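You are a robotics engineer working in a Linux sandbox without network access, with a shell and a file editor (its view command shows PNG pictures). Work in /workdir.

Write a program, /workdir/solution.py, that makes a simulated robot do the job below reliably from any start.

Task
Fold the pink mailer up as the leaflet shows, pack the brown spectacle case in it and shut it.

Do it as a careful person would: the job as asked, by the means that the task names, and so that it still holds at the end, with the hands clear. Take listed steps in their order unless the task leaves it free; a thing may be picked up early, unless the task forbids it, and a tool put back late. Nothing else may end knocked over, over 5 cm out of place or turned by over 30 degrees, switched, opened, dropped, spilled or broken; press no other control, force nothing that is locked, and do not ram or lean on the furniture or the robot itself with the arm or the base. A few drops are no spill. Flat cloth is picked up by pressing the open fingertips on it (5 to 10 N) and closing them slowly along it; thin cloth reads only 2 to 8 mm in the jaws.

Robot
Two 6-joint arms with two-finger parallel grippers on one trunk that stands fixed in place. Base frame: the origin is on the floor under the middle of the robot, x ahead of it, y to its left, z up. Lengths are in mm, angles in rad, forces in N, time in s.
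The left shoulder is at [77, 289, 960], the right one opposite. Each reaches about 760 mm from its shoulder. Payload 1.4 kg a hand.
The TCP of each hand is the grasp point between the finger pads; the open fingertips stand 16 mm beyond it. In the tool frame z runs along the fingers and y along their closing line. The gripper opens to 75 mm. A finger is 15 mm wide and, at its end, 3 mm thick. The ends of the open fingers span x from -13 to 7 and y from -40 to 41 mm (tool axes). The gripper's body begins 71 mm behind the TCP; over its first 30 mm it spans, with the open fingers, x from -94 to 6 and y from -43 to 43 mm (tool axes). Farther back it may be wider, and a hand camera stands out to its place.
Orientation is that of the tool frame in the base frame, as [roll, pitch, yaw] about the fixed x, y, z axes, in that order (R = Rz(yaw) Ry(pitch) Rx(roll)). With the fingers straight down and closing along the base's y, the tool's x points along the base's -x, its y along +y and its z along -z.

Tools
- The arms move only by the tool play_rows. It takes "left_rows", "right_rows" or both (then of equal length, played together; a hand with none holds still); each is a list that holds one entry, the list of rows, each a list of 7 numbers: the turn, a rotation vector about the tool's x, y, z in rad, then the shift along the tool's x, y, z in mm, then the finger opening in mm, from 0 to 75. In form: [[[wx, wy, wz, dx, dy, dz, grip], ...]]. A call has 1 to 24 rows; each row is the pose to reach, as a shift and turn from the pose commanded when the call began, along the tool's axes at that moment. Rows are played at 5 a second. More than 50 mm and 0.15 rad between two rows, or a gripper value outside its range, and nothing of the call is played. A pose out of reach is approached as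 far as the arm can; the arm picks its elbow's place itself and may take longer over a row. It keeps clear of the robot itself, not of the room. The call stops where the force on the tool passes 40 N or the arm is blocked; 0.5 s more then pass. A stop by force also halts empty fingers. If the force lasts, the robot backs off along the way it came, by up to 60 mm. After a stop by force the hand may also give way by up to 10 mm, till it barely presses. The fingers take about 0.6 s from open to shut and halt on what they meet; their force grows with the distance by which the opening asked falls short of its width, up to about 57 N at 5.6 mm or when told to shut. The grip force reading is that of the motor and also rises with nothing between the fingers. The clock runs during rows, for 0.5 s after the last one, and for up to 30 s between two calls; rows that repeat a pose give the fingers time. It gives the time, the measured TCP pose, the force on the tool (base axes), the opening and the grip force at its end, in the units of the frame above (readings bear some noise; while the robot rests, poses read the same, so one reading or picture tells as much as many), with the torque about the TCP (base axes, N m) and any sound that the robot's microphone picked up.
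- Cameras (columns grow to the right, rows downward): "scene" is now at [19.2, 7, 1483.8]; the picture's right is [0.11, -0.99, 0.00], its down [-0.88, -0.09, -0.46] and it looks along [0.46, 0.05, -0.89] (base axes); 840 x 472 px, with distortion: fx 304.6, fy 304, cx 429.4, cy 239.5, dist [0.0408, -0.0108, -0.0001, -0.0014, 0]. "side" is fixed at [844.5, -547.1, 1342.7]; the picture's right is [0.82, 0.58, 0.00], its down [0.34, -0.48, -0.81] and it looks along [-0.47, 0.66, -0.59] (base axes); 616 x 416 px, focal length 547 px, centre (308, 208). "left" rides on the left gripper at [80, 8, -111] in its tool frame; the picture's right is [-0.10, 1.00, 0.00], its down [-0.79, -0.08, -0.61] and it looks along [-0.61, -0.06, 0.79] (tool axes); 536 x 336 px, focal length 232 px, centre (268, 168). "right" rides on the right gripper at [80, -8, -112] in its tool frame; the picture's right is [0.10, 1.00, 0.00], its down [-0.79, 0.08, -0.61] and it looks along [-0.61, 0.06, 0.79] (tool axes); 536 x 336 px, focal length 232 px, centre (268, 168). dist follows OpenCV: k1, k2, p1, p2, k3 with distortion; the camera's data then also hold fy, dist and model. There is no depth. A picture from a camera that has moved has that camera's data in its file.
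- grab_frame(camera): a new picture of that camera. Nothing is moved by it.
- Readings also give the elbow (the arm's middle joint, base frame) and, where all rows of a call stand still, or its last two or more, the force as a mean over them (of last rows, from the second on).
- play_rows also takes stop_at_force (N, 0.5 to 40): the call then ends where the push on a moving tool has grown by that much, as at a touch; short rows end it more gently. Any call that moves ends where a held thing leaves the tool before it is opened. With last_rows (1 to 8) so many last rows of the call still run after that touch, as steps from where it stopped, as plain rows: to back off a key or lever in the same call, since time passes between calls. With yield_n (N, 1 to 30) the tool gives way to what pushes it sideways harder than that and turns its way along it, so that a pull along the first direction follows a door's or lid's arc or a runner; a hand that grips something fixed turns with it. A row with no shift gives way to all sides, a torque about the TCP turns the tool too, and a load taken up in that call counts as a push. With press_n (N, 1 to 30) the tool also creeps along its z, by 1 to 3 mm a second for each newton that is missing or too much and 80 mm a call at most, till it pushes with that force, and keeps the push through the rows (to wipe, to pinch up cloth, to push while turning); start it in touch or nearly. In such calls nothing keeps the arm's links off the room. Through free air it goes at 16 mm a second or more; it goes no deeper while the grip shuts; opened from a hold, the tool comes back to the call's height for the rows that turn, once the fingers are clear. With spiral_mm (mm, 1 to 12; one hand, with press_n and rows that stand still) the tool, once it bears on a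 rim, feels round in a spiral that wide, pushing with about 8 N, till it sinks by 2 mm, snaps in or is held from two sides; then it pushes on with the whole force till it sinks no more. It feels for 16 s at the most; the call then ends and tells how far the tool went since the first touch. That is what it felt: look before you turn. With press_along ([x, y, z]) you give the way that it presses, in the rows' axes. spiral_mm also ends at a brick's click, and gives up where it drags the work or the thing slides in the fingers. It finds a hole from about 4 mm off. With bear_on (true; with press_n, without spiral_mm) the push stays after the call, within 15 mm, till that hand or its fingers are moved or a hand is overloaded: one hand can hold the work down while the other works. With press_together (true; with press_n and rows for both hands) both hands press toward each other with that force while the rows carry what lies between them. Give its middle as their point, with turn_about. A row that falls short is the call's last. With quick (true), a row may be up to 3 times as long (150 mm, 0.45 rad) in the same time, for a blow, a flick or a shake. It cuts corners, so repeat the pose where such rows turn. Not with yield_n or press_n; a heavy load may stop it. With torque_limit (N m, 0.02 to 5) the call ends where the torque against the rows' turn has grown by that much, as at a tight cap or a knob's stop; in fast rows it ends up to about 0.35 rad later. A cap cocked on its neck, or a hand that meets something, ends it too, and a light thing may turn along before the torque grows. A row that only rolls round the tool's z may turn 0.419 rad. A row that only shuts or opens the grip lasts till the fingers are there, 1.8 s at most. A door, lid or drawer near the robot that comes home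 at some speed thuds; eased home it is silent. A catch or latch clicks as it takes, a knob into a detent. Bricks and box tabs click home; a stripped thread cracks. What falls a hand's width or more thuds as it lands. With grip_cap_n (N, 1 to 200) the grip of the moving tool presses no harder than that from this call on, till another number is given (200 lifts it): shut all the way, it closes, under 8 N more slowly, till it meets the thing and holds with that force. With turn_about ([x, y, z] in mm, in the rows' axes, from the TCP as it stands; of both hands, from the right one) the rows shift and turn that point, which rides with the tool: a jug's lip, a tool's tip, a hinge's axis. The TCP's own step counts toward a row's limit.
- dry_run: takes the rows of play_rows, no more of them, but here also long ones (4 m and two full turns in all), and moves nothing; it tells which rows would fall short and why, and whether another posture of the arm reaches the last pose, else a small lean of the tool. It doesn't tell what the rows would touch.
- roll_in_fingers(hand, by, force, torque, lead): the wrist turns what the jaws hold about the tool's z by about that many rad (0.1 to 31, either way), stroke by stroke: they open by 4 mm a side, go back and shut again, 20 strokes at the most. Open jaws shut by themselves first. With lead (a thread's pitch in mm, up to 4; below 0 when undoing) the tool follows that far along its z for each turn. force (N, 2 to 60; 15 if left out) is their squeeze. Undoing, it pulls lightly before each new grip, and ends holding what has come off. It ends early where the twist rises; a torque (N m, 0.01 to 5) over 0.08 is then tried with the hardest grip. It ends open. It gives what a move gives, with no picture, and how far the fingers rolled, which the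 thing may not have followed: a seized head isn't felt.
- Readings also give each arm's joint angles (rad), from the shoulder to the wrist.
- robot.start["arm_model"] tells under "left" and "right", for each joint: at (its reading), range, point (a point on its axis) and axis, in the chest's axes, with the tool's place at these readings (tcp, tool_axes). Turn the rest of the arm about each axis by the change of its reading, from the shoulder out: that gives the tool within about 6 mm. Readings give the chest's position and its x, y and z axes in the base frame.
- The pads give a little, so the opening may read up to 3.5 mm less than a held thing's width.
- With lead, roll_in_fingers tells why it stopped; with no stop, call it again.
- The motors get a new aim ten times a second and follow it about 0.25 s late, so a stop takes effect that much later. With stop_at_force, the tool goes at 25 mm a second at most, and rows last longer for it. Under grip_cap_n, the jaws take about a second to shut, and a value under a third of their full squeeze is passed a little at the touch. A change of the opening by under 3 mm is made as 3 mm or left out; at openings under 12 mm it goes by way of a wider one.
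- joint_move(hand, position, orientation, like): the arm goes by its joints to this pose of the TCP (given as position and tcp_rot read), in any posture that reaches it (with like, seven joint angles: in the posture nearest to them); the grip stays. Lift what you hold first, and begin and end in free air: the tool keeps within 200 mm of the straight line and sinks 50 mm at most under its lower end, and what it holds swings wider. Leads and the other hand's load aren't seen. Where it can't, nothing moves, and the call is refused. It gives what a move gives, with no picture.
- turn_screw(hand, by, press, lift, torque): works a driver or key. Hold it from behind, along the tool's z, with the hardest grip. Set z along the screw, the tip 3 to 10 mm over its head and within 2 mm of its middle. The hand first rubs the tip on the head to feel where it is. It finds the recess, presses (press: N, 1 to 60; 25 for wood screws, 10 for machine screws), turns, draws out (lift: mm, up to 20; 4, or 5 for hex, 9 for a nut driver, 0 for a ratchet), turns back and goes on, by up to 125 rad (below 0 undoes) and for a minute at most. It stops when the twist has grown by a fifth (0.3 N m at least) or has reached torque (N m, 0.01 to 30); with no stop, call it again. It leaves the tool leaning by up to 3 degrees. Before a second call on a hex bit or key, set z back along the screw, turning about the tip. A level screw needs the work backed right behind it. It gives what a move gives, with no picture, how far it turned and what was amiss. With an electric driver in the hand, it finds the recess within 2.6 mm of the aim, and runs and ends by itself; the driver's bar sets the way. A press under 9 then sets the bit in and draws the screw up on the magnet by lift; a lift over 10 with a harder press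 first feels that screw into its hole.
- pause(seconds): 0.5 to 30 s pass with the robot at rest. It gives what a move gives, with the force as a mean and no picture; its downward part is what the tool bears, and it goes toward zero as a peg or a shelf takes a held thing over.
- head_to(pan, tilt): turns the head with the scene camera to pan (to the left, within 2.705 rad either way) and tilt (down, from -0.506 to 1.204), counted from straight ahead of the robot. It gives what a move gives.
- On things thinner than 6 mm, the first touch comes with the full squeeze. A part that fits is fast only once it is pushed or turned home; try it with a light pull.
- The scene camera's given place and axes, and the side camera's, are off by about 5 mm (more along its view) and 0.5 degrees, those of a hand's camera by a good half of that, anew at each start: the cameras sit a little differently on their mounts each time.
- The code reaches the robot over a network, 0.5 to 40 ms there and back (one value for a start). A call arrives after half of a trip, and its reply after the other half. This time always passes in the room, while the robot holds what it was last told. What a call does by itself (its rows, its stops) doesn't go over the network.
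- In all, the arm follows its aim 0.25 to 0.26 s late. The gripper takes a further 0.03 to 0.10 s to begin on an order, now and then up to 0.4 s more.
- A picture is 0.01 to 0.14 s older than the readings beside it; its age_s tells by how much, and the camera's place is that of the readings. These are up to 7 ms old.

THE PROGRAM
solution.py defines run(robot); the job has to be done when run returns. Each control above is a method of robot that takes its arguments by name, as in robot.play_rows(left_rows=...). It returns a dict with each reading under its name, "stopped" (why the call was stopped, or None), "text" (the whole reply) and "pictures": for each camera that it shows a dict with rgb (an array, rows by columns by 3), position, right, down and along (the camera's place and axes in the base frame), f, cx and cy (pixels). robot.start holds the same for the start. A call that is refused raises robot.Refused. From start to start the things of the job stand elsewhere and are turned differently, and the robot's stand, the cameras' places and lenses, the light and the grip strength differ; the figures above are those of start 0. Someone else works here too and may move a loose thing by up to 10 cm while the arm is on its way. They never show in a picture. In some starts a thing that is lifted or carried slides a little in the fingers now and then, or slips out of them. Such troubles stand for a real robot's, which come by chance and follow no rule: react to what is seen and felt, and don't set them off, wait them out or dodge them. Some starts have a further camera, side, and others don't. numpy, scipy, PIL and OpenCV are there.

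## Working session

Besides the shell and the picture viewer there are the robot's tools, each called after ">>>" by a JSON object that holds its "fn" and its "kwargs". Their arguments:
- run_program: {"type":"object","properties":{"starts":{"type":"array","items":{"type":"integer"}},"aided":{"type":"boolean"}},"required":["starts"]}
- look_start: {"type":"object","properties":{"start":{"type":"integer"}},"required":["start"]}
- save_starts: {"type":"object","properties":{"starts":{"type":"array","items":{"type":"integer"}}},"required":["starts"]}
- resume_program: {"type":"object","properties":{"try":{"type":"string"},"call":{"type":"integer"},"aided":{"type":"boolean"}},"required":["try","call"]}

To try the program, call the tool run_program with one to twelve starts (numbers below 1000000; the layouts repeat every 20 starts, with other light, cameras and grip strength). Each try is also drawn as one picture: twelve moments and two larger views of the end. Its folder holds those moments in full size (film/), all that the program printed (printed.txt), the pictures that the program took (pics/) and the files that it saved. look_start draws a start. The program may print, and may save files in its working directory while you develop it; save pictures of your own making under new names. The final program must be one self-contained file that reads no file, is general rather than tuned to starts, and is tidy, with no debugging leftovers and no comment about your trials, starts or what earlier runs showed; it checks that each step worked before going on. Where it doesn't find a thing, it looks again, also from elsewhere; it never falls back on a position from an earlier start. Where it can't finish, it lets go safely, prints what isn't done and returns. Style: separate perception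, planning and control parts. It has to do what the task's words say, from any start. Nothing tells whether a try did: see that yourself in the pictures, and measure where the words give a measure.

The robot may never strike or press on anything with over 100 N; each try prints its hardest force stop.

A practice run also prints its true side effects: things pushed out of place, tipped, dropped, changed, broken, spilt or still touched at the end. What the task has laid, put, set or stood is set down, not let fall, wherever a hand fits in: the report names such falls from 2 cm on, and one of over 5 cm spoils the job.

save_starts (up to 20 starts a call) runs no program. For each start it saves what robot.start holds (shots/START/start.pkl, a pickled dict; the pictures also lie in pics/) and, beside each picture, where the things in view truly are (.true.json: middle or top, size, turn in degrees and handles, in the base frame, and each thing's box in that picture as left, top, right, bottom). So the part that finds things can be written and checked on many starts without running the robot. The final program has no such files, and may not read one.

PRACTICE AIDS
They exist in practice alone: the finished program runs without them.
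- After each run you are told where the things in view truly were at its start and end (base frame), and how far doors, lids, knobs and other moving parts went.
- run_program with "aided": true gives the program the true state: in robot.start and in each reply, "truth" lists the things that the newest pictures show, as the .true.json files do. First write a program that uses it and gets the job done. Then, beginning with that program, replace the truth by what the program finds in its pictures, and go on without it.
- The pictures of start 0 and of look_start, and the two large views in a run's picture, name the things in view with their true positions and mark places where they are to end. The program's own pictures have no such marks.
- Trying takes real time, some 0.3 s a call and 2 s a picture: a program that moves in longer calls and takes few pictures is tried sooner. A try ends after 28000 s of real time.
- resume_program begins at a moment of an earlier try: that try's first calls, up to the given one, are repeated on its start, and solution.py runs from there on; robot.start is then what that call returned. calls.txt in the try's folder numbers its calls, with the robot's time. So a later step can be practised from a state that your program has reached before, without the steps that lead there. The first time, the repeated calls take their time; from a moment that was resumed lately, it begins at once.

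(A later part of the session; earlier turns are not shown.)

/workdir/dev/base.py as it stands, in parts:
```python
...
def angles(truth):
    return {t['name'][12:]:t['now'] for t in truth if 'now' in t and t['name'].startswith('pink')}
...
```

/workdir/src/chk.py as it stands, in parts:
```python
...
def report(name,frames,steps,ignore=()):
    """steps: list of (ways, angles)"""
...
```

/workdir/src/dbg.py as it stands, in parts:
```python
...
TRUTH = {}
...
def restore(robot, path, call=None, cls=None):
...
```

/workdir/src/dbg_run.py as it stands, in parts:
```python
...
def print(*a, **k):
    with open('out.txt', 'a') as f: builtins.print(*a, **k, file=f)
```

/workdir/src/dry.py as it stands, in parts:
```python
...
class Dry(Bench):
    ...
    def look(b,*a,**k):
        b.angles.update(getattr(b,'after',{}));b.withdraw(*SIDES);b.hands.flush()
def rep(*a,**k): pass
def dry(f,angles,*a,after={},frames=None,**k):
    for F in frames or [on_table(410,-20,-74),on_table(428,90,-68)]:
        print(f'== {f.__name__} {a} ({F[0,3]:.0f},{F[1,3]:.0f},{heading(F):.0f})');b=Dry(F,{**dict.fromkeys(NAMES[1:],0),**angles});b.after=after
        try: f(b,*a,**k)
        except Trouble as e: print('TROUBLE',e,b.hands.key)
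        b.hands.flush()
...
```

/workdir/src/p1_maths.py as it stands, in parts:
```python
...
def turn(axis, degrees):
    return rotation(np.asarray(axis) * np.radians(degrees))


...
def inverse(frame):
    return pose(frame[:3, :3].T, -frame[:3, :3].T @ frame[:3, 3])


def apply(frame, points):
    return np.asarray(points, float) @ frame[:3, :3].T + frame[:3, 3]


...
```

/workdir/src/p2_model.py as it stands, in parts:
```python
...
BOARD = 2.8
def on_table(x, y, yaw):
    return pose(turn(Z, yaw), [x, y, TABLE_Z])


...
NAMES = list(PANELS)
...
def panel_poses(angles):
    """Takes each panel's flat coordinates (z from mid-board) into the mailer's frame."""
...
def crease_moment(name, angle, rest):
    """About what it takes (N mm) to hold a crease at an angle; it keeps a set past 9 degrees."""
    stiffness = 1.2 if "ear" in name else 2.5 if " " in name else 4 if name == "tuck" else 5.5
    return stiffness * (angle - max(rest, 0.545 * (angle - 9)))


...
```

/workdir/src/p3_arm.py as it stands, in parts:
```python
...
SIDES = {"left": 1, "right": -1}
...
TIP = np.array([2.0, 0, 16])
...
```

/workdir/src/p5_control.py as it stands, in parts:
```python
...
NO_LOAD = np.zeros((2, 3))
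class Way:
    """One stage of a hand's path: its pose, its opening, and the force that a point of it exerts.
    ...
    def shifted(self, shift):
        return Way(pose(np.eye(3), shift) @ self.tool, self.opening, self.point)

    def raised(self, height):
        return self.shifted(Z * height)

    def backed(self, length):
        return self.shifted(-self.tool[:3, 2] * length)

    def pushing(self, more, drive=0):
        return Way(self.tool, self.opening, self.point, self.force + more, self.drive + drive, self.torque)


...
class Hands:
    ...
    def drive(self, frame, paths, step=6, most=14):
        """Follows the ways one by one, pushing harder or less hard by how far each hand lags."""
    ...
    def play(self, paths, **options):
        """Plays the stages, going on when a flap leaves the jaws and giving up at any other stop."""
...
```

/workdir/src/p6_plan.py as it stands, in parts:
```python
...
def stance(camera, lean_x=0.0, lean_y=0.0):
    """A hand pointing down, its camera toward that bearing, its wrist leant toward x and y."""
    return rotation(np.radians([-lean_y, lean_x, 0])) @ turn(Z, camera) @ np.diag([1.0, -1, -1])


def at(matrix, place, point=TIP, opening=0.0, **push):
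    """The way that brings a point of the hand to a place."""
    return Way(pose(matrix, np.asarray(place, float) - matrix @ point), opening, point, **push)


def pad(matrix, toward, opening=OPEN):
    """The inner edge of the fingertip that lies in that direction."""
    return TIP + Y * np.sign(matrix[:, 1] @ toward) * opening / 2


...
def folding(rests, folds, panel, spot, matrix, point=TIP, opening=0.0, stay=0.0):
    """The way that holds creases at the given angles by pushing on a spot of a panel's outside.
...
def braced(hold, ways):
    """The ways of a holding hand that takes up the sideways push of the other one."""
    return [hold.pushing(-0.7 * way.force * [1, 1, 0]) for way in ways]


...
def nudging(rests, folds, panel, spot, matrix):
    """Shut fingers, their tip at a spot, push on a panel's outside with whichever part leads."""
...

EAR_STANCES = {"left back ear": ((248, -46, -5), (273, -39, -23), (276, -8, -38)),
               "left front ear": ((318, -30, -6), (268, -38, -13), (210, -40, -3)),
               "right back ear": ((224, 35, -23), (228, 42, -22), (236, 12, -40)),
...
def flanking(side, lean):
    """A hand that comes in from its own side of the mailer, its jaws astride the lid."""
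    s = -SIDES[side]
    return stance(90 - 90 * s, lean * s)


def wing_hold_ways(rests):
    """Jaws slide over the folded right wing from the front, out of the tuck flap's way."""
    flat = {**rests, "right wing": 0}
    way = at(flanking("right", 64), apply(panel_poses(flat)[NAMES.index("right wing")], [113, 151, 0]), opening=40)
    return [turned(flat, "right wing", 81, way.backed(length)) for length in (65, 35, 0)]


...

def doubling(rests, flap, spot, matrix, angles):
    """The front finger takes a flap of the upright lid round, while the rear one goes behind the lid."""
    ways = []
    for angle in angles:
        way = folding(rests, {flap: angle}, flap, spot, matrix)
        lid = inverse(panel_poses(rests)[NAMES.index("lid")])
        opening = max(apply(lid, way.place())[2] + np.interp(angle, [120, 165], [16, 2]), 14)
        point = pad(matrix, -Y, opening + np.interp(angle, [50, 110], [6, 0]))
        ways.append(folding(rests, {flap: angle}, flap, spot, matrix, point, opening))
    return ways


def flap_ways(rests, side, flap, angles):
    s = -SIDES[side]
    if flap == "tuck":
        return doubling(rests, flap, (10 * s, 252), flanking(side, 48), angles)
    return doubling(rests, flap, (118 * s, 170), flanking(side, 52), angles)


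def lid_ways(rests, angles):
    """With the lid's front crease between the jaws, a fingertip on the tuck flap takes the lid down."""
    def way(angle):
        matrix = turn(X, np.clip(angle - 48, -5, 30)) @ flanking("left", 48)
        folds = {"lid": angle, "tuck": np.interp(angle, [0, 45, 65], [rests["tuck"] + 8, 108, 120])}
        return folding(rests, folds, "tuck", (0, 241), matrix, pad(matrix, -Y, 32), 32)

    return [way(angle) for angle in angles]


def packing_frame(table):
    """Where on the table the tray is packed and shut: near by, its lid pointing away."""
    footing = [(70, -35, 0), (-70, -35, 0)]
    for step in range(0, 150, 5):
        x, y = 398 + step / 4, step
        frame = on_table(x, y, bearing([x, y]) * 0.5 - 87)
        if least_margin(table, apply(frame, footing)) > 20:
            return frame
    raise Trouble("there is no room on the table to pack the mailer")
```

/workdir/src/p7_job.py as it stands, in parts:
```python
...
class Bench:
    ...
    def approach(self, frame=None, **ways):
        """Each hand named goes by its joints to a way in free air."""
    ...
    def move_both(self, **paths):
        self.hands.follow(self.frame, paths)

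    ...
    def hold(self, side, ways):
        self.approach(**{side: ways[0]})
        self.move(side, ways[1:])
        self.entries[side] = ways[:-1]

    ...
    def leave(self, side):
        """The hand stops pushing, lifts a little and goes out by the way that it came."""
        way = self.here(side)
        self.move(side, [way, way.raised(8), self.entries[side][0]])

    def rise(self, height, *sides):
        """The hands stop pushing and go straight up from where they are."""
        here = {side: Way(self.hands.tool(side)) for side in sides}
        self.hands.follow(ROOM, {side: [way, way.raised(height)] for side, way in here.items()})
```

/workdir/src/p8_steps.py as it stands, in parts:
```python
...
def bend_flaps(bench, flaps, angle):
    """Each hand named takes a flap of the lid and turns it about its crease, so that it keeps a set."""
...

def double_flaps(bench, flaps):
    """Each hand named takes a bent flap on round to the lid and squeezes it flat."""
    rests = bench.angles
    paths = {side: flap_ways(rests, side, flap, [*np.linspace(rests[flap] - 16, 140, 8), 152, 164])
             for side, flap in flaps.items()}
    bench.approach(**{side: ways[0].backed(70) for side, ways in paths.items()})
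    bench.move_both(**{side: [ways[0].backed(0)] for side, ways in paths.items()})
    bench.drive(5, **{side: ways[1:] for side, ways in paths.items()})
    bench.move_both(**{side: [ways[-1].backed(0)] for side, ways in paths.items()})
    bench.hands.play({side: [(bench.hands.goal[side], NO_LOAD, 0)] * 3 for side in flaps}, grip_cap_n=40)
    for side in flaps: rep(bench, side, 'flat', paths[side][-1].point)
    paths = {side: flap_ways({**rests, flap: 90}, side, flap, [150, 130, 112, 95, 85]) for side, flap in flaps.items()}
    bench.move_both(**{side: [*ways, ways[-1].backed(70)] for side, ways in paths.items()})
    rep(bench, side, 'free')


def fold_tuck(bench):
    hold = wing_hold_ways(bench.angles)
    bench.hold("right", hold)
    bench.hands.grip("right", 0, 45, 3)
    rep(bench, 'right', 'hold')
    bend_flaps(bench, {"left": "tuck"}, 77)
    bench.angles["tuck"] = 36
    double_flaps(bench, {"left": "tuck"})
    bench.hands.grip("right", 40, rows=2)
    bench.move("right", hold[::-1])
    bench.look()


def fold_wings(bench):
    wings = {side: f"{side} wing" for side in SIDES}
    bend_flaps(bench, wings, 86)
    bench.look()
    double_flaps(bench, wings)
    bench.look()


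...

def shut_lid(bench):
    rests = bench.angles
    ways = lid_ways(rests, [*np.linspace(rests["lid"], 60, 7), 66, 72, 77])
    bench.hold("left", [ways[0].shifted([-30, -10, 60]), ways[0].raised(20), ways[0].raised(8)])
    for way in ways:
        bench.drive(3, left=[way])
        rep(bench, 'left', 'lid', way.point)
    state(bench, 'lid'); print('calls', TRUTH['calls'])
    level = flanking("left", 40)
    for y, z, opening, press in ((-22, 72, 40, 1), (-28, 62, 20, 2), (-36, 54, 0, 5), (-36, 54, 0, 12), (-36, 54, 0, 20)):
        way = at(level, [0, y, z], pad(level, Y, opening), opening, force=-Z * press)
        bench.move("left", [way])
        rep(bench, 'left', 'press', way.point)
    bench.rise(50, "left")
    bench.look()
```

View /workdir/runs/072_start0/film.png

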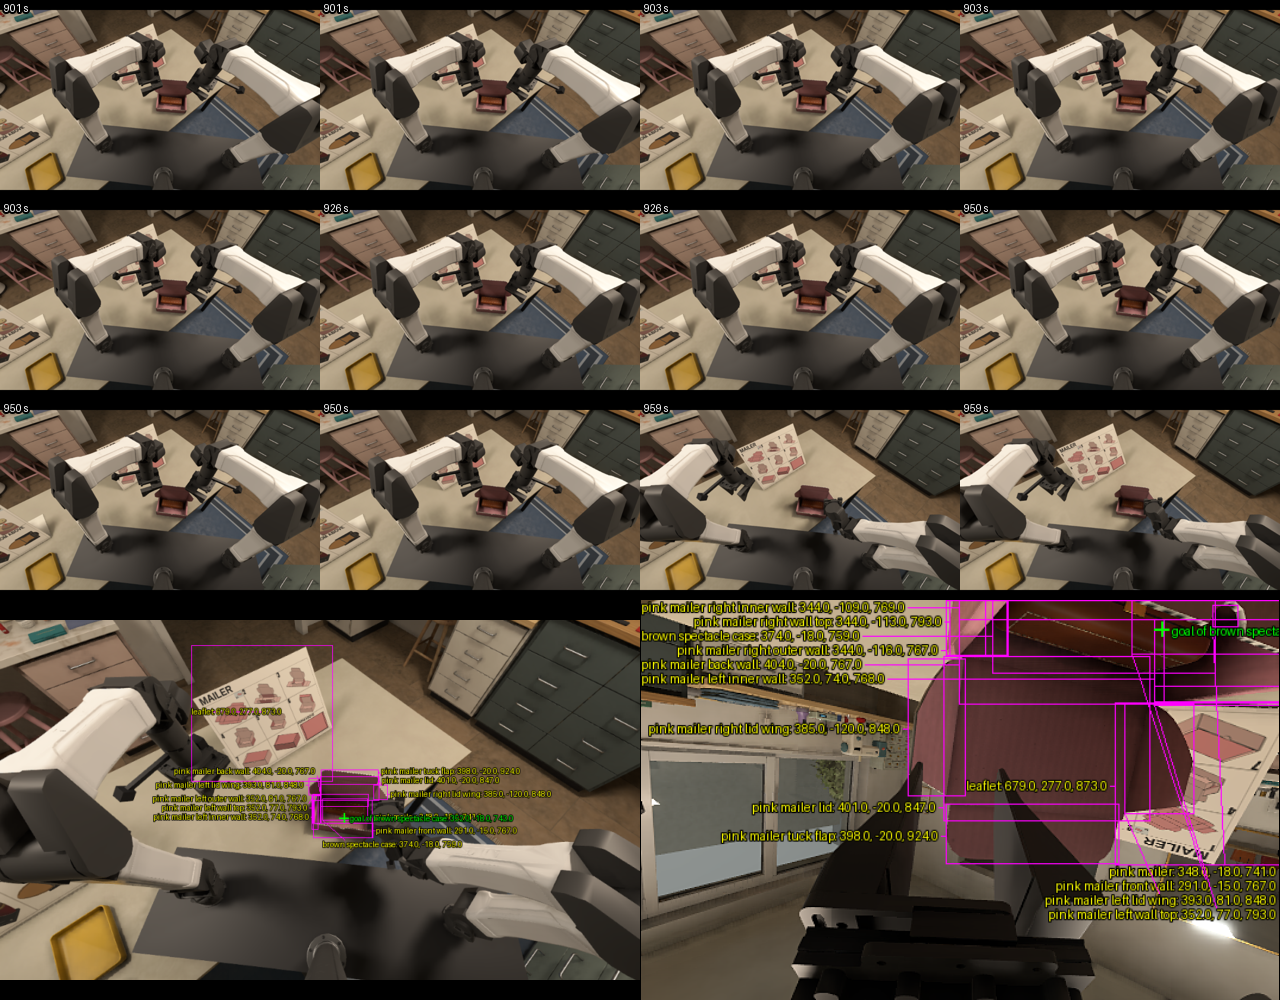

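```bash
cd /workdir/src; cp -r /workdir/src /tmp/src_072; python3 - <<'E'
import re
p=open('p6_plan.py').read()
def cut(p,name):
    return re.sub(r'def %s\(.*?\n\n\n(?=\S)'%name,'',p,count=1,flags=re.S)
for n in ('wing_hold_ways','doubling','flap_ways','lid_ways'): p=cut(p,n)
new='''def wing_way(rests, side, wing, lid):
    """The back of the shut fingers takes a wing in by its edge, then the lid down by friction."""
    s, name = -SIDES[side], f"{side} wing"
    matrix = turn(Y, 25 * s) @ stance(270, 0, -40)
    spot = (s * np.interp(wing, [30, 80], [118, 112]), 168)
    way = nudging({**rests, "lid": lid}, {name: wing}, name, spot, matrix)
    squeeze = np.interp(wing - rests[name], [0, 45], [0, 5])
    lowering = np.array([0, -0.8, -1.8]) * np.clip((lid - rests["lid"]) / 12, 0, 1)
    return Way(way.tool, 0, way.point, lowering - X * s * squeeze, -X * s)


def backstop_ways(force=12):
    """Shut fingers come down on the table just behind the back wall."""
    way = at(stance(180, -30, 20), [4, 64, 0])
    return [way.shifted([-50, 25, 90]), way.shifted([0, 8, 20]), way.raised(4), way.pushing(-Z * force)]


def tuck_way(rests, tuck, lid):
    """A fingertip on the tuck flap's outside holds it and the lid at these angles."""
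    way = nudging({**rests, "lid": lid}, {"tuck": tuck}, "tuck", (0, 242), stance(0, 22, -38))
    return way.pushing(turn(X, lid) @ -Y * 1.5 * (lid > rests["lid"]))


def lid_press_ways(lid, force=14):
    """A fingertip comes down on the front of the lid."""
    def way(angle, push):
        place = apply(panel_poses({"back": 90, "lid": angle})[NAMES.index("lid")], [0, 198, -BOARD / 2])
        return at(stance(0, 22, -10), place, force=-Z * push, drive=-Z)

    return [way(lid, 0).raised(40), way(lid, 0).raised(6), way((lid + 90) / 2, 4), way(90, 6), way(91, force)]


def packing_frame('''
p=p.replace('def packing_frame(',new)
open('p6_plan.py','w').write(p)
p=open('p8_steps.py').read()
for n in ('double_flaps','fold_tuck','fold_wings'): p=cut(p,n)
p=p[:p.index('def shut_lid')]+'''def put_wings_in(bench):
    """Both hands hold the wings in while they lower the lid, till the side walls keep them."""
    rests = bench.angles
    paths = {}
    for side in SIDES:
        rest = rests[f"{side} wing"]
        folds = [(wing, rests["lid"]) for wing in np.linspace(rest - 12, 98, 6)]
        folds += [(98, rests["lid"]), *((99, lid) for lid in np.linspace(rests["lid"], 56, 7)[1:])]
        paths[side] = [wing_way(rests, side, *fold) for fold in folds]
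    bench.approach(**{side: ways[0].shifted([-40 * SIDES[side], -20, 40]) for side, ways in paths.items()})
    bench.move_both(**{side: [ways[0].shifted([-12 * SIDES[side], 0, 0]), ways[0]] for side, ways in paths.items()})
    bench.drive(4, **{side: ways[1:] for side, ways in paths.items()})
    rep(bench, 'left', 'down')
    bench.move_both(**{side: [ways[-1].shifted([-15 * SIDES[side], 0, 2]), ways[-1].shifted([-45 * SIDES[side], 0, 50])]
                       for side, ways in paths.items()})
    bench.look()


def put_tuck_in(bench):
    """One hand backs the mailer while the other bends the tuck flap in behind the front wall."""
    rests = bench.angles
    stop = backstop_ways()
    lid = min(rests["lid"] + 3, 58)
    folds = [(tuck, lid) for tuck in np.linspace(rests["tuck"] - 10, 120, 8)]
    folds += [(120, lid), *zip((120, 118, 114), np.linspace(lid, 76, 4)[1:])]
    ways = [tuck_way(rests, *fold) for fold in folds]
    bench.hold("left", stop)
    bench.hold("right", [ways[0].shifted([20, -20, 60]), ways[0].raised(8)])
    bench.drive(5, right=ways, left=braced(stop[-1], ways))
    rep(bench, 'right', 'in')
    bench.move_both(right=[ways[-1].shifted([0, -15, 4]), ways[-1].shifted([15, -25, 60])], left=[stop[-1]])
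    bench.leave("left")
    bench.look()


def press_lid(bench):
    ways = lid_press_ways(bench.angles["lid"])
    bench.hold("right", ways[:2])
    bench.drive(4, right=ways[2:])
    rep(bench, 'right', 'shut')
    bench.rise(60, "right")
    bench.look()
'''
open('p8_steps.py','w').write(p)
E
cat > /tmp/g1.py <<'E'
exec(open('/workdir/src/dry.py').read())
A=dict(front=89,back=89)
for s in SIDES: A.update({f'{s} {k}':90 for k in ('front ear','back ear','outer','top','inner')})
def state(*a):pass
TRUTH['calls']=0
FS=[on_table(398,0,-87),on_table(420,90,-81)]
A.update({'left wing':42,'right wing':42,'tuck':0,'lid':0})
dry(bend_flaps,A,{'left':'tuck'},76,frames=FS)
A['tuck']=34
dry(put_wings_in,A,frames=FS,after={'lid':52,'left wing':88,'right wing':88})
report('w',FS,[({s:wing_way(A,s,w,l) for s in SIDES},{**A,'lid':l,'left wing':w,'right wing':w}) for w,l in [(42,0),(60,0),(80,0),(98,0),(99,20),(99,40),(99,56)]])
for w,l in [(30,0),(42,0),(60,0),(70,0),(80,0),(90,0),(98,0),(99,20),(99,40),(99,56)]:
    y=wing_way(A,'right',w,l);print(w,l,apply(y.tool,TIP).round(),y.point.round(),y.place().round(),y.force.round(1))
A.update({'lid':52,'left wing':88,'right wing':88})
dry(put_tuck_in,A,frames=FS,after={'lid':73,'tuck':103})
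report('t',FS,[({'left':backstop_ways()[-1],'right':tuck_way(A,t,l)},{**A,'lid':l,'tuck':t}) for t,l in [(34,55),(60,55),(90,55),(120,55),(118,69),(114,76)]])
for t,l in [(34,55),(60,55),(90,55),(120,55),(118,69),(114,76)]:
    y=tuck_way(A,t,l);print(t,l,apply(y.tool,TIP).round(),y.point.round(),y.place().round(),y.force.round(1))
A.update({'lid':73,'tuck':103})
dry(press_lid,A,frames=FS)
E
python3 /tmp/g1.py
```

```text
== bend_flaps ({'left': 'tuck'}, 76) (398,0,-87)
  bend_flaps:271 n19 rlim=6@1 llim=9@14
  bend_flaps:273 n3 l:tuck=-2@1
  bend_flaps:275 n13 llim=11@13 l:tuck=-7@1
  bend_flaps:278 n6 l:lid=8@3 l:tuck=4@5
  bend_flaps:279 n8 l:tuck=-5@3
== bend_flaps ({'left': 'tuck'}, 76) (420,90,-81)
  bend_flaps:271 n19 rlim=10@13 llim=9@14
  bend_flaps:273 n3 l:tuck=-2@1
  bend_flaps:275 n14 llim=6@14 l:tuck=-7@1
  bend_flaps:278 n6 l:lid=8@3 l:tuck=4@5
  bend_flaps:279 n8 l:tuck=-5@3
== put_wings_in () (398,0,-87)
  put_wings_in:305 n15 llim=11@1 rlim=11@1
  put_wings_in:306 n6 l:LW=5@6 r:RW=5@6
  put_wings_in:307 n25 l:LT=6@25 l:LI=6@25 l:LW=-7@6 r:RT=6@25 r:RI=6@25 r:RW=-7@6
  put_wings_in:309 n7 l:LO=6@1 l:LT=6@1 l:LI=7@1 r:RO=6@1 r:RT=6@1 r:RI=7@1
  put_wings_in:311 n19 llim=6@19 rlim=6@19
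== put_wings_in () (420,90,-81)
  put_wings_in:306 n6 l:LW=5@6 r:RW=5@6
  put_wings_in:307 n25 l:LT=6@25 l:LI=6@25 l:LW=-7@6 r:RT=6@25 r:RI=6@25 r:RW=-7@6
  put_wings_in:309 n7 l:LO=6@1 l:LT=6@1 l:LI=7@1 r:RO=6@1 r:RT=6@1 r:RI=7@1
  put_wings_in:311 n18 llim=8@18
== w
  (398,0,-87) llim=24@6 l:left wing=-2@1 r:right wing=-2@1 l:lid=-0@6 l:tuck=-4@5 r:lid=-0@6 r:tuck=-4@5 l:left top=6@6 l:left inner=6@6 r:right top=6@6 r:right inner=6@6
  (420,90,-81) llim=18@6 l:left wing=-2@1 r:right wing=-2@1 l:lid=-0@6 l:tuck=-4@5 r:lid=-0@6 r:tuck=-4@5 l:left top=6@6 l:left inner=6@6 r:right top=6@6 r:right inner=6@6
30 0 [127.  67. 113.] [  8.  14. -20.] [125.  39. 140.] [0. 0. 0.]
42 0 [122.  54. 113.] [  8.  11. -12.] [120.  31. 133.] [0. 0. 0.]
60 0 [111.  41. 113.] [ 8.  8. -4.] [109.  24. 127.] [-2.  0.  0.]
70 0 [105.  38. 113.] [ 8.  8. -4.] [103.  20. 127.] [-3.1  0.   0. ]
80 0 [ 98.  35. 113.] [ 8.  8. -4.] [ 96.  18. 127.] [-4.2  0.   0. ]
90 0 [ 93.  34. 113.] [ 8.  2. 16.] [ 89.  29. 111.] [-5.  0.  0.]
98 0 [ 89.  34. 113.] [ 8.  2. 16.] [ 85.  29. 111.] [-5.  0.  0.]
99 20 [ 88.  14. 101.] [ 8.  2. 16.] [84. 10. 99.] [-5.  -0.8 -1.8]
99 40 [88. -0. 84.] [ 8.  2. 16.] [84. -5. 81.] [-5.  -0.8 -1.8]
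99 56 [88. -6. 67.] [  8.  12. -16.] [ 86. -32.  91.] [-5.  -0.8 -1.8]
== put_tuck_in () (398,0,-87)
TROUBLE the left hand can't reach its place ('put_tuck_in', 322)
  put_tuck_in:322 n13 rlim=6@1
== put_tuck_in () (420,90,-81)
TROUBLE the left hand can't reach its place ('put_tuck_in', 322)
  put_tuck_in:322 n13 rlim=10@13
== t
  (398,0,-87) llim=14@0 ltab=21@0 l:back=2@0 l:lid=2@0 r:tuck=0@2 arms=12@3 r:lid=4@5 r:front=3@5
  (420,90,-81) llim=20@0 ltab=21@0 l:back=2@0 l:lid=2@0 r:tuck=0@2 r:lid=4@5 r:front=3@5
34 55 [ -0. -56. 123.] [ 8.  2. 16.] [  5. -57. 119.] [ 0.  -0.9 -1.2]
60 55 [ -0. -56. 111.] [ 8.  2. 16.] [  5. -57. 107.] [ 0.   0.5 -4.8]
90 55 [ -0. -49. 100.] [ 8. -2. 16.] [  6. -46.  99.] [ 0.   5.2 -6.2]
120 55 [ -0. -38.  93.] [ 8. -2. 16.] [  6. -36.  93.] [ 0.   8.6 -2.8]
118 69 [ -0. -46.  69.] [ 8. -2. 16.] [  6. -43.  68.] [ 0.   8.7 -0.9]
114 76 [ -0. -49.  56.] [ 8. -2. 16.] [  6. -46.  55.] [ 0.   8.5 -0.5]
== press_lid () (398,0,-87)
  press_lid:333 n23 llim=6@1 r:lid=1@23
  press_lid:334 n10 r:lid=-9@7 r:tuck=-9@7
  press_lid:336 n10 r:lid=-8@1 r:tuck=-8@1
  press_lid:337 n13 llim=6@13 rlim=6@13
== press_lid () (420,90,-81)
  press_lid:333 n18 llim=8@1 r:lid=1@18
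  press_lid:334 n10 r:lid=-9@7 r:tuck=-9@7
  press_lid:336 n10 r:lid=-8@1 r:tuck=-8@1
  press_lid:337 n9 llim=8@9
```

```bash
cd /workdir/src; python3 - <<'E'
p=open('p6_plan.py').read()
p=p.replace("matrix = turn(Y, 25 * s) @ stance(270, 0, -40)","matrix = turn(Y, np.interp(lid, [10, 40], [29, 38]) * s) @ stance(270, 0, -40)")
p=p.replace("""at(stance(180, -30, 20), [4, 64, 0])
    return [way.shifted([-50, 25, 90]), way.shifted([0, 8, 20]),""","""at(stance(180, -35, 12), [14, 69, 0])
    return [way.shifted([-90, 20, 60]), way.shifted([0, 10, 20]),""")
p=p.replace('"tuck", (0, 242), stance(0, 22, -38))','"tuck", (0, 242), stance(0, 32, -38))')
open('p6_plan.py','w').write(p)
E
python3 /tmp/g1.py | grep -A3 -E "== (w|t|put)"
cat > x_b.py <<'E'
def run(robot):
    b = bench = restore(robot, '/workdir/runs/072_start0/s21.pkl')
    TRUTH['verbose'] = 1; TRUTH['skip'] = ('ear', 'outer', 'top', 'inner', 'front')
    try:
        bend_flaps(b, {'left': 'tuck'}, 76); b.look()
        put_wings_in(b)
        if b.angles['lid'] > 30:
            put_tuck_in(b)
            if b.angles['tuck'] > 90: press_lid(b)
    except Trouble as e: print('TROUBLE', e)
E
./mk x_b.py
```

```text
== put_wings_in () (398,0,-87)
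  put_wings_in:305 n16 llim=11@1 rlim=12@1
  put_wings_in:306 n6 l:LW=4@6 r:RW=4@6
  put_wings_in:307 n24 l:LT=6@24 l:LI=6@24 l:LW=-7@5 r:RT=6@24 r:RI=6@24 r:RW=-7@5
--
== put_wings_in () (420,90,-81)
  put_wings_in:306 n7 l:LW=4@7 r:RW=4@7
  put_wings_in:307 n24 l:LT=6@24 l:LI=6@24 l:LW=-7@5 r:RT=6@24 r:RI=6@24 r:RW=-7@5
  put_wings_in:309 n7 l:LO=7@1 l:LT=5@1 l:LI=6@1 r:RO=7@1 r:RT=5@1 r:RI=6@1
--
== w
  (398,0,-87) llim=18@6 l:left wing=-2@0 rlim=21@6 r:right wing=-2@0 l:tuck=5@5 r:tuck=5@5 l:left top=6@6 l:left inner=6@6 r:right top=6@6 r:right inner=6@6
  (420,90,-81) llim=13@6 l:left wing=-2@0 r:right wing=-2@0 l:tuck=5@5 r:tuck=5@5 l:left top=6@6 l:left inner=6@6 r:right top=6@6 r:right inner=6@6
30 0 [126.  64. 113.] [  8.  12. -16.] [125.  39. 137.] [0. 0. 0.]
--
== put_tuck_in () (398,0,-87)
  put_tuck_in:322 n39 rlim=6@1 llim=8@14 l:back=-2@39 l:lid=-4@39
  put_tuck_in:323 n25 r:tuck=5@25
  put_tuck_in:324 n24 l:back=-2@1 l:lid=-4@1 r:front=2@24 r:tuck=-12@19
--
== put_tuck_in () (420,90,-81)
  put_tuck_in:322 n40 rlim=10@13 llim=9@14 l:back=-2@40 l:lid=-4@40
  put_tuck_in:323 n26 r:tuck=5@26
  put_tuck_in:324 n24 l:back=-2@1 l:lid=-4@1 r:front=2@24 r:tuck=-12@19
--
== t
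  (398,0,-87) ltab=18@0 l:back=-2@0 l:lid=-3@0 r:tuck=1@2 r:lid=5@5 r:front=2@5
  (420,90,-81) ltab=18@0 l:back=-2@0 l:lid=-3@0 r:tuck=1@2 arms=23@3 r:lid=5@5 r:front=2@5
34 55 [ -0. -56. 124.] [ 8.  2. 16.] [  5. -57. 119.] [ 0.  -0.9 -1.2]
```

```bash
cd /workdir/src; sed -i 's/\[14, 69, 0\]/[14, 72, 0]/' p6_plan.py; ./mk x_b.py
```

```text
(no output)
```

>>> {"fn": "resume_program", "kwargs": {"try": "072_start0", "call": 619, "aided": true}}

```text
start 0: the program ran to its end; ended at 976 s after 43 calls; force stops 0; side effects: none; picture: runs/073_start0/film.png
truly, at the start (base frame, mm): pink mailer middle [401.0, 27.0, 741.0], turned -80.0 degrees; brown spectacle case middle [606.0, -123.0, 756.0], turned -175.0 degrees; pink mailer inside top [405.0, 28.0, 743.0], turned -80.0 degrees; pink mailer left front ear middle [301.0, 131.0, 741.0], turned to -0.0 degrees (shut 90.0, open 0.0); pink mailer left outer wall middle [380.0, 149.0, 741.0], turned to -0.0 degrees (shut 90.0, open 0.0); pink mailer front wall middle [321.0, 13.0, 741.0], turned to 0.0 degrees (shut 90.0, open 0.0); pink mailer left wall top middle [375.0, 178.0, 741.0], turned to 0.0 degrees (shut 90.0, open 0.0); pink mailer left inner wall middle [370.0, 206.0, 741.0], turned to 0.0 degrees (shut 90.0, open 0.0); pink mailer right front ear middle [342.0, -105.0, 741.0], turned to -0.0 degrees (shut 90.0, open 0.0); pink mailer left back ear middle [460.0, 159.0, 741.0], turned to 0.0 degrees (shut 90.0, open 0.0); pink mailer right wall top middle [428.0, -123.0, 741.0], turned to 0.0 degrees (shut 90.0, open 0.0); pink mailer right outer wall middle [423.0, -95.0, 741.0], turned to -0.0 degrees (shut 90.0, open 0.0); pink mailer back wall middle [482.0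, 41.0, 741.0], turned to -0.0 degrees (shut 90.0, open 0.0); pink mailer right inner wall middle [433.0, -151.0, 741.0], turned to 0.0 degrees (shut 90.0, open 0.0); pink mailer left lid wing middle [544.0, 159.0, 741.0], turned to 0.0 degrees (shut 90.0, open 0.0); pink mailer right back ear middle [501.0, -77.0, 741.0], turned to 0.0 degrees (shut 90.0, open 0.0)
truly, at the end (base frame, mm): pink mailer middle [373.0, -9.0, 741.0], turned -90.0 degrees; brown spectacle case middle [396.0, -8.0, 759.0], turned -93.0 degrees; pink mailer inside top [377.0, -9.0, 743.0], turned -90.0 degrees; pink mailer left lid wing middle [413.0, 89.0, 849.0], turned to 53.0 degrees (shut 90.0, open 0.0); pink mailer right lid wing middle [412.0, -108.0, 849.0], turned to 51.7 degrees (shut 90.0, open 0.0); pink mailer tuck flap middle [413.0, -10.0, 920.0], turned to 35.0 degrees (shut 90.0, open 0.0); pink mailer left wall top middle [373.0, 86.0, 793.0], turned to 88.4 degrees (shut 90.0, open 0.0); pink mailer right wall top middle [372.0, -105.0, 793.0], turned to 81.0 degrees (shut 90.0, open 0.0); pink mailer left outer wall middle [373.0, 89.0, 767.0], turned to 89.4 degrees (shut 90.0, open 0.0); pink mailer lid middle [427.0, -10.0, 847.0], turned to 0.5 degrees (shut 90.0, open 0.0); pink mailer left inner wall middle [373.0, 82.0, 768.0], turned to 90.8 degrees (shut 90.0, open 0.0); pink mailer right outer wall middle [372.0, -108.0, 767.0], turned to 89.5 degrees (shut 90.0, open 0.0); pink mailer right inner wall middle [372.0, -101.0, 769.0], turned to 98.1 degrees (shut 90.0, open 0.0); pink mailer front wall middle [316.0, -9.0, 767.0], turned to 90.0 degrees (shut 90.0, open 0.0); pink mailer back wall middle [429.0, -10.0, 767.0], turned to 90.7 degrees (shut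 90.0, open 0.0); leaflet middle [679.0, 277.0, 873.0], turned -44.0 degrees
truly, parts that move: pink mailer left front ear turns from 90 (shut) to 0 (open) degrees: -0 at the start, -0 to -0 on the way, -0 at the end; pink mailer left outer wall turns from 90 (shut) to 0 (open) degrees: -0 at the start, -0 to 89.4 on the way, 89.4 at the end; pink mailer front wall turns from 90 (shut) to 0 (open) degrees: 0 at the start, 0 to 90 on the way, 90 at the end; pink mailer left wall top turns from 90 (shut) to 0 (open) degrees: 0 at the start, 0 to 88.4 on the way, 88.4 at the end; pink mailer left inner wall turns from 90 (shut) to 0 (open) degrees: 0 at the start, 0 to 90.8 on the way, 90.8 at the end; pink mailer right front ear turns from 90 (shut) to 0 (open) degrees: -0 at the start, -0 to -0 on the way, -0 at the end; pink mailer left back ear turns from 90 (shut) to 0 (open) degrees: 0 at the start, 0 to 0 on the way, 0 at the end; pink mailer right wall top turns from 90 (shut) to 0 (open) degrees: 0 at the start, 0 to 81 on the way, 81 at the end
```

```bash
cd /workdir; ./last | cut -c1-200
```

```text
/workdir/runs/073_start0
bend20  l t939 tip [-23.  45. 173.] err [ -1. -10.  -6.] rot 3 f [1. 0. 5.] w2/30N box [ 0. -1. -0.] LW=42 back=90 lid=6 tuck=10 RW=41
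bend34  l t940 tip [-23.  43. 172.] err [-1. -8. -5.] rot 3 f [ 2. -0.  7.] w2/30N box [-1. -1. -0.] LW=42 back=90 lid=5 tuck=25 RW=41
bend48  l t941 tip [-22.  46. 171.] err [-0. -1. -4.] rot 1 f [-0. -1.  6.] w2/30N box [-1. -1. -0.] LW=42 back=90 lid=5 tuck=44 RW=41
bend62  l t942 tip [-22.  46. 168.] err [-0.  1. -3.] rot 1 f [-1. -1.  7.] w2/30N box [-1. -1. -0.] LW=42 back=90 lid=4 tuck=60 RW=41
bend76  l t943 tip [-23.  45. 166.] err [-1.  2. -1.] rot 0 f [-2. -1.  7.] w2/30N box [-1. -1. -0.] LW=42 back=90 lid=4 tuck=75 RW=41
free    l t948 tip [-61.  25. 214.] err [2. 2. 1.] rot 1 f [ 2.  1. -0.] w40/0N box [0. 0. 1.] LW=42 back=90 tuck=35 RW=41
LOOK22 call 641 t951 at 390,-1,-87 moved [0. 1. 2.] vs [-0.  1.  1.] 0.55 LI=91 LT=88 LFE=90 LO=89 RI=98 RFE=90 LBE=90 RT=81 RO=90 LW=42 front=90 RBE=90 back=90 tuck=35 RW=41
  l [-118.   30.  130.] err [ 1.  2. -0.] F0-0 box [ 0. -1. -1.] 
  r [119.  29. 130.] err [-0.  0.  0.] F0-0 box [ 0. -1. -1.] 
  l [-108.   24.  128.] err [2. 2. 1.] F2-1 box [-1. -1. -1.] LW=55 RW=56
  r [108.  21. 127.] err [-3. -1.  1.] F2-1 box [-1. -1. -1.] 
  l [-98.  19. 128.] err [4. 2. 2.] F3-2 box [-1. -1. -2.] LW=70 RW=68
  r [100.  17. 128.] err [-3. -1.  1.] F3-2 box [-1. -1. -2.] 
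  l [-88.  30. 113.] err [3. 2. 2.] F5-2 box [-1. -1. -3.] LW=87 RW=84
  r [ 89.  26. 112.] err [-2. -2.  1.] F5-2 box [-1. -1. -3.] 
  l [-81.  31. 112.] err [3. 4. 2.] F5-3 box [-1. -1. -3.] LW=103 RW=100
  r [ 82.  27. 112.] err [-2.  0.  2.] F5-3 box [-1. -1. -3.] 
  l [-82.  31. 112.] err [3. 4. 2.] F5-4 box [-1. -1. -2.] RW=101
  r [ 82.  28. 112.] err [-2.  1.  2.] F5-3 box [-1. -1. -2.] 
  l [-86.  13.  99.] err [-2. -4. -7.] F5-3 box [-1. -2. -3.] LW=92 lid=5 RW=92
  r [ 85.  11. 100.] err [ 1. -6. -5.] F5-3 box [-1. -2. -3.] 
  l [-84.  -4.  87.] err [  0. -12. -13.] F5-3 box [-1. -2. -6.] LW=86 lid=1 RW=86
  r [83. -7. 87.] err [ -1. -16. -12.] F5-3 box [-1. -2. -6.] 
  l [-80. -13.  80.] err [  4. -15. -12.] F5-4 box [-1. -4. -5.] LW=53 RW=52
  r [ 81. -13.  82.] err [ -3. -15. -10.] F5-4 box [-1. -4. -5.] 
  l [-85. -18.  69.] err [ -1. -14. -15.] F5-4 box [-1. -4. -5.] 
  r [ 84. -20.  71.] err [ -1. -16. -13.] F5-4 box [-1. -4. -5.] 
  l [-85. -23.  61.] err [ -1. -14. -13.] F5-4 box [-1. -4. -5.] 
  r [ 85. -24.  62.] err [  1. -15. -12.] F5-4 box [-1. -4. -5.] 
  l [-85. -26.  52.] err [ -1. -14. -13.] F5-4 box [-1. -4. -5.] 
  r [ 84. -27.  53.] err [ -0. -15. -12.] F5-4 box [-1. -4. -5.] 
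down    l t969 tip [-90. -21.  53.] err [ -1. -14. -13.] rot 4 f [ 0. -0.  1.] w0/31N box [-1. -4. -5.] LW=53 back=91 tuck=35 RW=52
LOOK23 call 662 t976 at 384,2,-88 moved [-1. -3. -6.] vs [ 0.  1. -1.] 0.60 LI=91 LT=88 LFE=90 LO=89 RI=98 RFE=90 LBE=90 RT=81 RO=90 LW=53 front=90 RBE=90 back=91 tuck=35 RW=52
```

```bash
cd /workdir/src; python3 - <<'E'
import re
def cut(p,name):
    return re.sub(r'def %s\(.*?\n\n\n(?=\S)'%name,'',p,count=1,flags=re.S)
p=open('p2_model.py').read()
p=p.replace('stiffness = 1.2 if "ear" in name else 2.5 if " " in name else 4 if name == "tuck" else 5.5','stiffness = 5.5 if name in ("front", "back") else 3 if name in ("lid", "tuck") else 1.2')
open('p2_model.py','w').write(p)
p=open('p6_plan.py').read()
p=cut(p,'wing_way')
p=p.replace('def backstop_ways(','''def plough_ways(rests, side):
    """The back of the shut fingers takes a wing in by its edge, which pushes the mailer only sideways."""
    s, wing, ways = -SIDES[side], f"{side} wing", []
    for angle in np.linspace(rests[wing] - 12, 112, 7):
        spot = (s * np.interp(angle, [30, 80], [118, 112]), 168)
        way = nudging(rests, {wing: angle}, wing, spot, turn(Y, 32 * s) @ stance(270, 0, -40))
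        ways.append(Way(way.tool, 0, way.point, -X * s * np.interp(angle - rests[wing], [0, 45], [0, 2]), -X * s))
    return ways


def doubling_ways(rests, side, angles):
    """The front finger takes a wing round to the lid, while the rear one goes behind that."""
    wing, spot, matrix, ways = f"{side} wing", (-SIDES[side] * 119, 170), flanking(side, 55), []
    lid = inverse(panel_poses(rests)[NAMES.index("lid")])
    for angle in angles:
        depth = apply(lid, folding(rests, {wing: angle}, wing, spot, matrix).place())[2]
        opening = max(depth + np.interp(angle, [110, 165], [12, 2]), 14)
        point = pad(matrix, -Y, opening + np.interp(angle, [50, 110], [6, 0]))
        ways.append(folding(rests, {wing: angle}, wing, spot, matrix, point, opening))
    return ways


def backstop_ways(''')
open('p6_plan.py','w').write(p)
p=open('p8_steps.py').read()
p=cut(p,'put_wings_in')
p=p.replace('def put_tuck_in(','''def plough_wings(bench):
    """Both hands push the wings past square at once, so that their forces cancel."""
    paths = {side: plough_ways(bench.angles, side) for side in SIDES}
    bench.approach(**{side: ways[0].shifted([-40 * SIDES[side], -20, 40]) for side, ways in paths.items()})
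    bench.move_both(**{side: [ways[0].shifted([-12 * SIDES[side], 0, 0]), ways[0]] for side, ways in paths.items()})
    bench.drive(3, **{side: ways[1:] for side, ways in paths.items()})
    bench.move_both(**{side: [*ways[::-2], ways[0].shifted([-40 * SIDES[side], -20, 40])] for side, ways in paths.items()})
    bench.look()


def double_wings(bench):
    """Both hands take the wings on round to the lid and squeeze them flat."""
    rests = bench.angles
    paths = {side: doubling_ways(rests, side, [*np.linspace(rests[f"{side} wing"] - 16, 140, 8), 152, 164])
             for side in SIDES}
    bench.approach(**{side: ways[0].backed(70) for side, ways in paths.items()})
    bench.move_both(**{side: [ways[0].backed(0)] for side, ways in paths.items()})
    bench.drive(3, **{side: ways[1:] for side, ways in paths.items()})
    bench.move_both(**{side: [ways[-1].backed(0)] for side, ways in paths.items()})
    bench.hands.play({side: [(bench.hands.goal[side], NO_LOAD, 0)] * 3 for side in SIDES}, grip_cap_n=40)
    for side in SIDES: rep(bench, side, 'flat', paths[side][-1].point)
    paths = {side: doubling_ways({**rests, f"{side} wing": 90}, side, [150, 130, 112, 95, 85]) for side in SIDES}
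    bench.move_both(**{side: [*ways, ways[-1].backed(70)] for side, ways in paths.items()})
    bench.look()


def put_tuck_in(''')
open('p8_steps.py','w').write(p)
E
grep -n "crease_moment\|folding(" p6_plan.py | cut -c1-140
cat > x_b.py <<'E'
def run(robot):
    b = bench = restore(robot, '/workdir/runs/072_start0/s21.pkl')
    TRUTH['verbose'] = 1; TRUTH['skip'] = ('ear', 'outer', 'top', 'inner', 'front')
    try:
        plough_wings(b)
        double_wings(b)
    except Trouble as e: print('TROUBLE', e)
E
./mk x_b.py
```

```text
195:def folding(rests, folds, panel, spot, matrix, point=TIP, opening=0.0, stay=0.0):
204:    moments = [crease_moment(name, angle, rests.get(name, 0)) for name, angle in folds.items()]
220:        return folding(rests, folds, panel, edge - out[:2] * depth, matrix, tip, opening, stay)
222:    return folding(rests, folds, panel, edge, matrix, shank, opening, stay + 2.5 * askew ** 0.5)
242:        return folding(rests, {"back": angle}, "back", (-82, 128), matrix, pad(matrix, -Z), OPEN)
256:        return folding(rests, {"back": angle}, "back", spot, matrix,
285:    return folding(rests, folds, panel, flat[lead, :2], matrix, SHUT_FINGERS[lead])
416:        depth = apply(lid, folding(rests, {wing: angle}, wing, spot, matrix).place())[2]
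419:        ways.append(folding(rests, {wing: angle}, wing, spot, matrix, point, opening))
```

>>> {"fn": "resume_program", "kwargs": {"try": "072_start0", "call": 619, "aided": true}}

```text
start 0: the program ran to its end; ended at 968 s after 35 calls; force stops 0; side effects: none; picture: runs/074_start0/film.png
truly, at the start (base frame, mm): pink mailer middle [401.0, 27.0, 741.0], turned -80.0 degrees; brown spectacle case middle [606.0, -123.0, 756.0], turned -175.0 degrees; pink mailer inside top [405.0, 28.0, 743.0], turned -80.0 degrees; pink mailer left front ear middle [301.0, 131.0, 741.0], turned to -0.0 degrees (shut 90.0, open 0.0); pink mailer left outer wall middle [380.0, 149.0, 741.0], turned to -0.0 degrees (shut 90.0, open 0.0); pink mailer front wall middle [321.0, 13.0, 741.0], turned to 0.0 degrees (shut 90.0, open 0.0); pink mailer left wall top middle [375.0, 178.0, 741.0], turned to 0.0 degrees (shut 90.0, open 0.0); pink mailer left inner wall middle [370.0, 206.0, 741.0], turned to 0.0 degrees (shut 90.0, open 0.0); pink mailer right front ear middle [342.0, -105.0, 741.0], turned to -0.0 degrees (shut 90.0, open 0.0); pink mailer left back ear middle [460.0, 159.0, 741.0], turned to 0.0 degrees (shut 90.0, open 0.0); pink mailer right wall top middle [428.0, -123.0, 741.0], turned to 0.0 degrees (shut 90.0, open 0.0); pink mailer right outer wall middle [423.0, -95.0, 741.0], turned to -0.0 degrees (shut 90.0, open 0.0); pink mailer back wall middle [482.0, 41.0, 741.0], turned to -0.0 degrees (shut 90.0, open 0.0); pink mailer right inner wall middle [433.0, -151.0, 741.0], turned to 0.0 degrees (shut 90.0, open 0.0); pink mailer left lid wing middle [544.0, 159.0, 741.0], turned to 0.0 degrees (shut 90.0, open 0.0); pink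 mailer right back ear middle [501.0, -77.0, 741.0], turned to 0.0 degrees (shut 90.0, open 0.0)
truly, at the end (base frame, mm): pink mailer middle [346.0, -26.0, 741.0], turned -93.0 degrees; brown spectacle case middle [373.0, -26.0, 759.0], turned -94.0 degrees; pink mailer inside top [350.0, -26.0, 743.0], turned -93.0 degrees; pink mailer right lid wing middle [379.0, -125.0, 848.0], turned to 55.8 degrees (shut 90.0, open 0.0); pink mailer left lid wing middle [389.0, 69.0, 848.0], turned to 56.1 degrees (shut 90.0, open 0.0); pink mailer tuck flap middle [396.0, -29.0, 924.0], turned to 0.4 degrees (shut 90.0, open 0.0); pink mailer right wall top middle [341.0, -121.0, 793.0], turned to 81.0 degrees (shut 90.0, open 0.0); pink mailer left wall top middle [351.0, 69.0, 793.0], turned to 88.3 degrees (shut 90.0, open 0.0); pink mailer lid middle [399.0, -29.0, 847.0], turned to 1.5 degrees (shut 90.0, open 0.0); pink mailer right outer wall middle [341.0, -124.0, 767.0], turned to 89.5 degrees (shut 90.0, open 0.0); pink mailer right inner wall middle [342.0, -117.0, 769.0], turned to 98.1 degrees (shut 90.0, open 0.0); pink mailer left outer wall middle [351.0, 73.0, 767.0], turned to 89.4 degrees (shut 90.0, open 0.0); pink mailer left inner wall middle [351.0, 66.0, 768.0], turned to 90.8 degrees (shut 90.0, open 0.0); pink mailer front wall middle [290.0, -23.0, 767.0], turned to 90.0 degrees (shut 90.0, open 0.0); pink mailer back wall middle [402.0, -29.0, 767.0], turned to 91.0 degrees (shut 90.0, open 0.0); leaflet middle [679.0, 277.0, 873.0], turned -44.0 degrees
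truly, parts that move: pink mailer left front ear turns from 90 (shut) to 0 (open) degrees: -0 at the start, -0 to -0 on the way, -0 at the end; pink mailer left outer wall turns from 90 (shut) to 0 (open) degrees: -0 at the start, -0 to 89.4 on the way, 89.4 at the end; pink mailer front wall turns from 90 (shut) to 0 (open) degrees: 0 at the start, 0 to 90 on the way, 90 at the end; pink mailer left wall top turns from 90 (shut) to 0 (open) degrees: 0 at the start, 0 to 88.4 on the way, 88.3 at the end; pink mailer left inner wall turns from 90 (shut) to 0 (open) degrees: 0 at the start, 0 to 90.8 on the way, 90.8 at the end; pink mailer right front ear turns from 90 (shut) to 0 (open) degrees: -0 at the start, -0 to -0 on the way, -0 at the end; pink mailer left back ear turns from 90 (shut) to 0 (open) degrees: 0 at the start, 0 to 0 on the way, 0 at the end; pink mailer right wall top turns from 90 (shut) to 0 (open) degrees: 0 at the start, 0 to 81 on the way, 81 at the end
```

```bash
cd /workdir; ./last | cut -c1-200
```

```text
/workdir/runs/074_start0
  l [-118.   31.  130.] err [ 1.  1. -1.] F0-0 box [ 0. -1. -0.] 
  r [120.  31. 131.] err [ 0. -0.  1.] F0+0 box [ 0. -1. -0.] 
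  l [-111.   26.  126.] err [ 0.  2. -1.] F1-0 box [ 0. -1. -0.] LW=52 lid=-0 RW=50
  r [112.  25. 127.] err [0. 0. 0.] F1+0 box [ 0. -1. -0.] 
  l [-103.   21.  126.] err [-0.  2. -1.] F1-0 box [ 0. -1. -0.] LW=65 RW=64
  r [103.  19. 128.] err [ 0. -0.  0.] F1+0 box [ 0. -1. -0.] 
  l [-93.  33. 110.] err [-2.  3. -2.] F2+0 box [ 0. -1. -0.] LW=76 RW=78
  r [ 92.  30. 112.] err [ 1. -0.  1.] F2+0 box [ 0. -1. -0.] 
  l [-86.  32. 110.] err [-2.  4. -2.] F2+1 box [ 0. -1. -0.] LW=92 RW=92
  r [ 86.  30. 112.] err [1. 1. 0.] F2+0 box [ 0. -1. -0.] 
  l [-78.  33. 110.] err [-1.  3. -2.] F2+1 box [ 0. -1. -0.] LW=111 RW=112
  r [ 77.  31. 112.] err [-1.  1.  0.] F2+0 box [ 0. -1. -0.] 
LOOK22 call 633 t945 at 388,-4,-87 moved [ 0.  4. -0.] vs [ 0.  1. -0.] 0.62 LI=91 LT=88 LFE=90 LO=89 RI=98 RFE=90 LBE=90 RT=81 RO=90 LW=56 front=90 RBE=90 back=90 RW=56
  l [-107.   34.  112.] err [-0.  1. -3.] F0+0 box [-0. -1.  0.] LW=61 RW=57
  r [109.  33. 114.] err [ 2.  0. -1.] F0+0 box [-0. -1.  0.] 
  l [-99.  30. 113.] err [ 1.  1. -2.] F0+0 box [ -0.   0. -10.] LW=65 back=90 lid=3 RW=63
  r [101.  28. 114.] err [ 0. -0. -1.] F0+0 box [ -0.   0. -10.] 
  l [-91.  29. 113.] err [ 2.  3. -2.] F1-0 box [ -1.  -0. -23.] LW=57 back=91 lid=4 RW=56
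  r [ 92.  26. 116.] err [-1. -0.  0.] F1+0 box [ -1.  -0. -23.] 
  l [-91.  30. 111.] err [-6.  4. -4.] F2+1 box [ -1.  -1. -24.] lid=3
  r [ 91.  28. 113.] err [ 6.  2. -2.] F2+2 box [ -1.  -1. -24.] 
  l [-79.  38. 116.] err [-2. 11.  1.] F2+0 box [  3.  -8. -25.] lid=2
  r [ 82.  35. 114.] err [ 5.  7. -1.] F2+2 box [  3.  -8. -25.] 
  l [-65.  46. 120.] err [ 5. 15.  5.] F2-2 box [ -3.   3. -23.] lid=3
  r [ 65.  45. 120.] err [-5. 14.  5.] F2-1 box [ -3.   3. -23.] 
  l [-63.  44. 118.] err [2. 8. 3.] F3-3 box [ -3.   6. -25.] lid=2
  r [ 60.  47. 121.] err [-4. 11.  6.] F3-3 box [ -3.   6. -25.] 
  l [-59.  46. 115.] err [1. 4. 0.] F3-3 box [ -3.   9. -26.] 
  r [ 59.  44. 116.] err [-1.  3.  1.] F3-3 box [ -3.   9. -26.] 
  l [-56.  51. 115.] err [ 2.  4. -0.] F3-3 box [ -3.   9. -26.] 
  r [ 57.  50. 117.] err [-1.  3.  2.] F3-3 box [ -3.   9. -26.] 
flat    l t961 tip [-56.  51. 115.] err [ 2.  4. -0.] rot 0 f [-1. -1.  1.] w0/0N box [ -3.   9. -26.] LW=56 back=91 lid=2 RW=56
flat    r t961 tip [ 57.  49. 116.] err [-1.  2.  1.] rot 1 f [0. 1. 1.] w0/0N box [ -3.   9. -26.] LW=56 back=91 lid=2 RW=56
LOOK23 call 654 t968 at 358,-15,-91 moved [ -4.   9. -31.] vs [-0. -0. -1.] 0.72 LI=91 LT=88 LFE=90 LO=89 RI=98 RFE=90 LBE=90 RT=81 RO=90 LW=56 front=90 RBE=90 back=91 RW=56
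```

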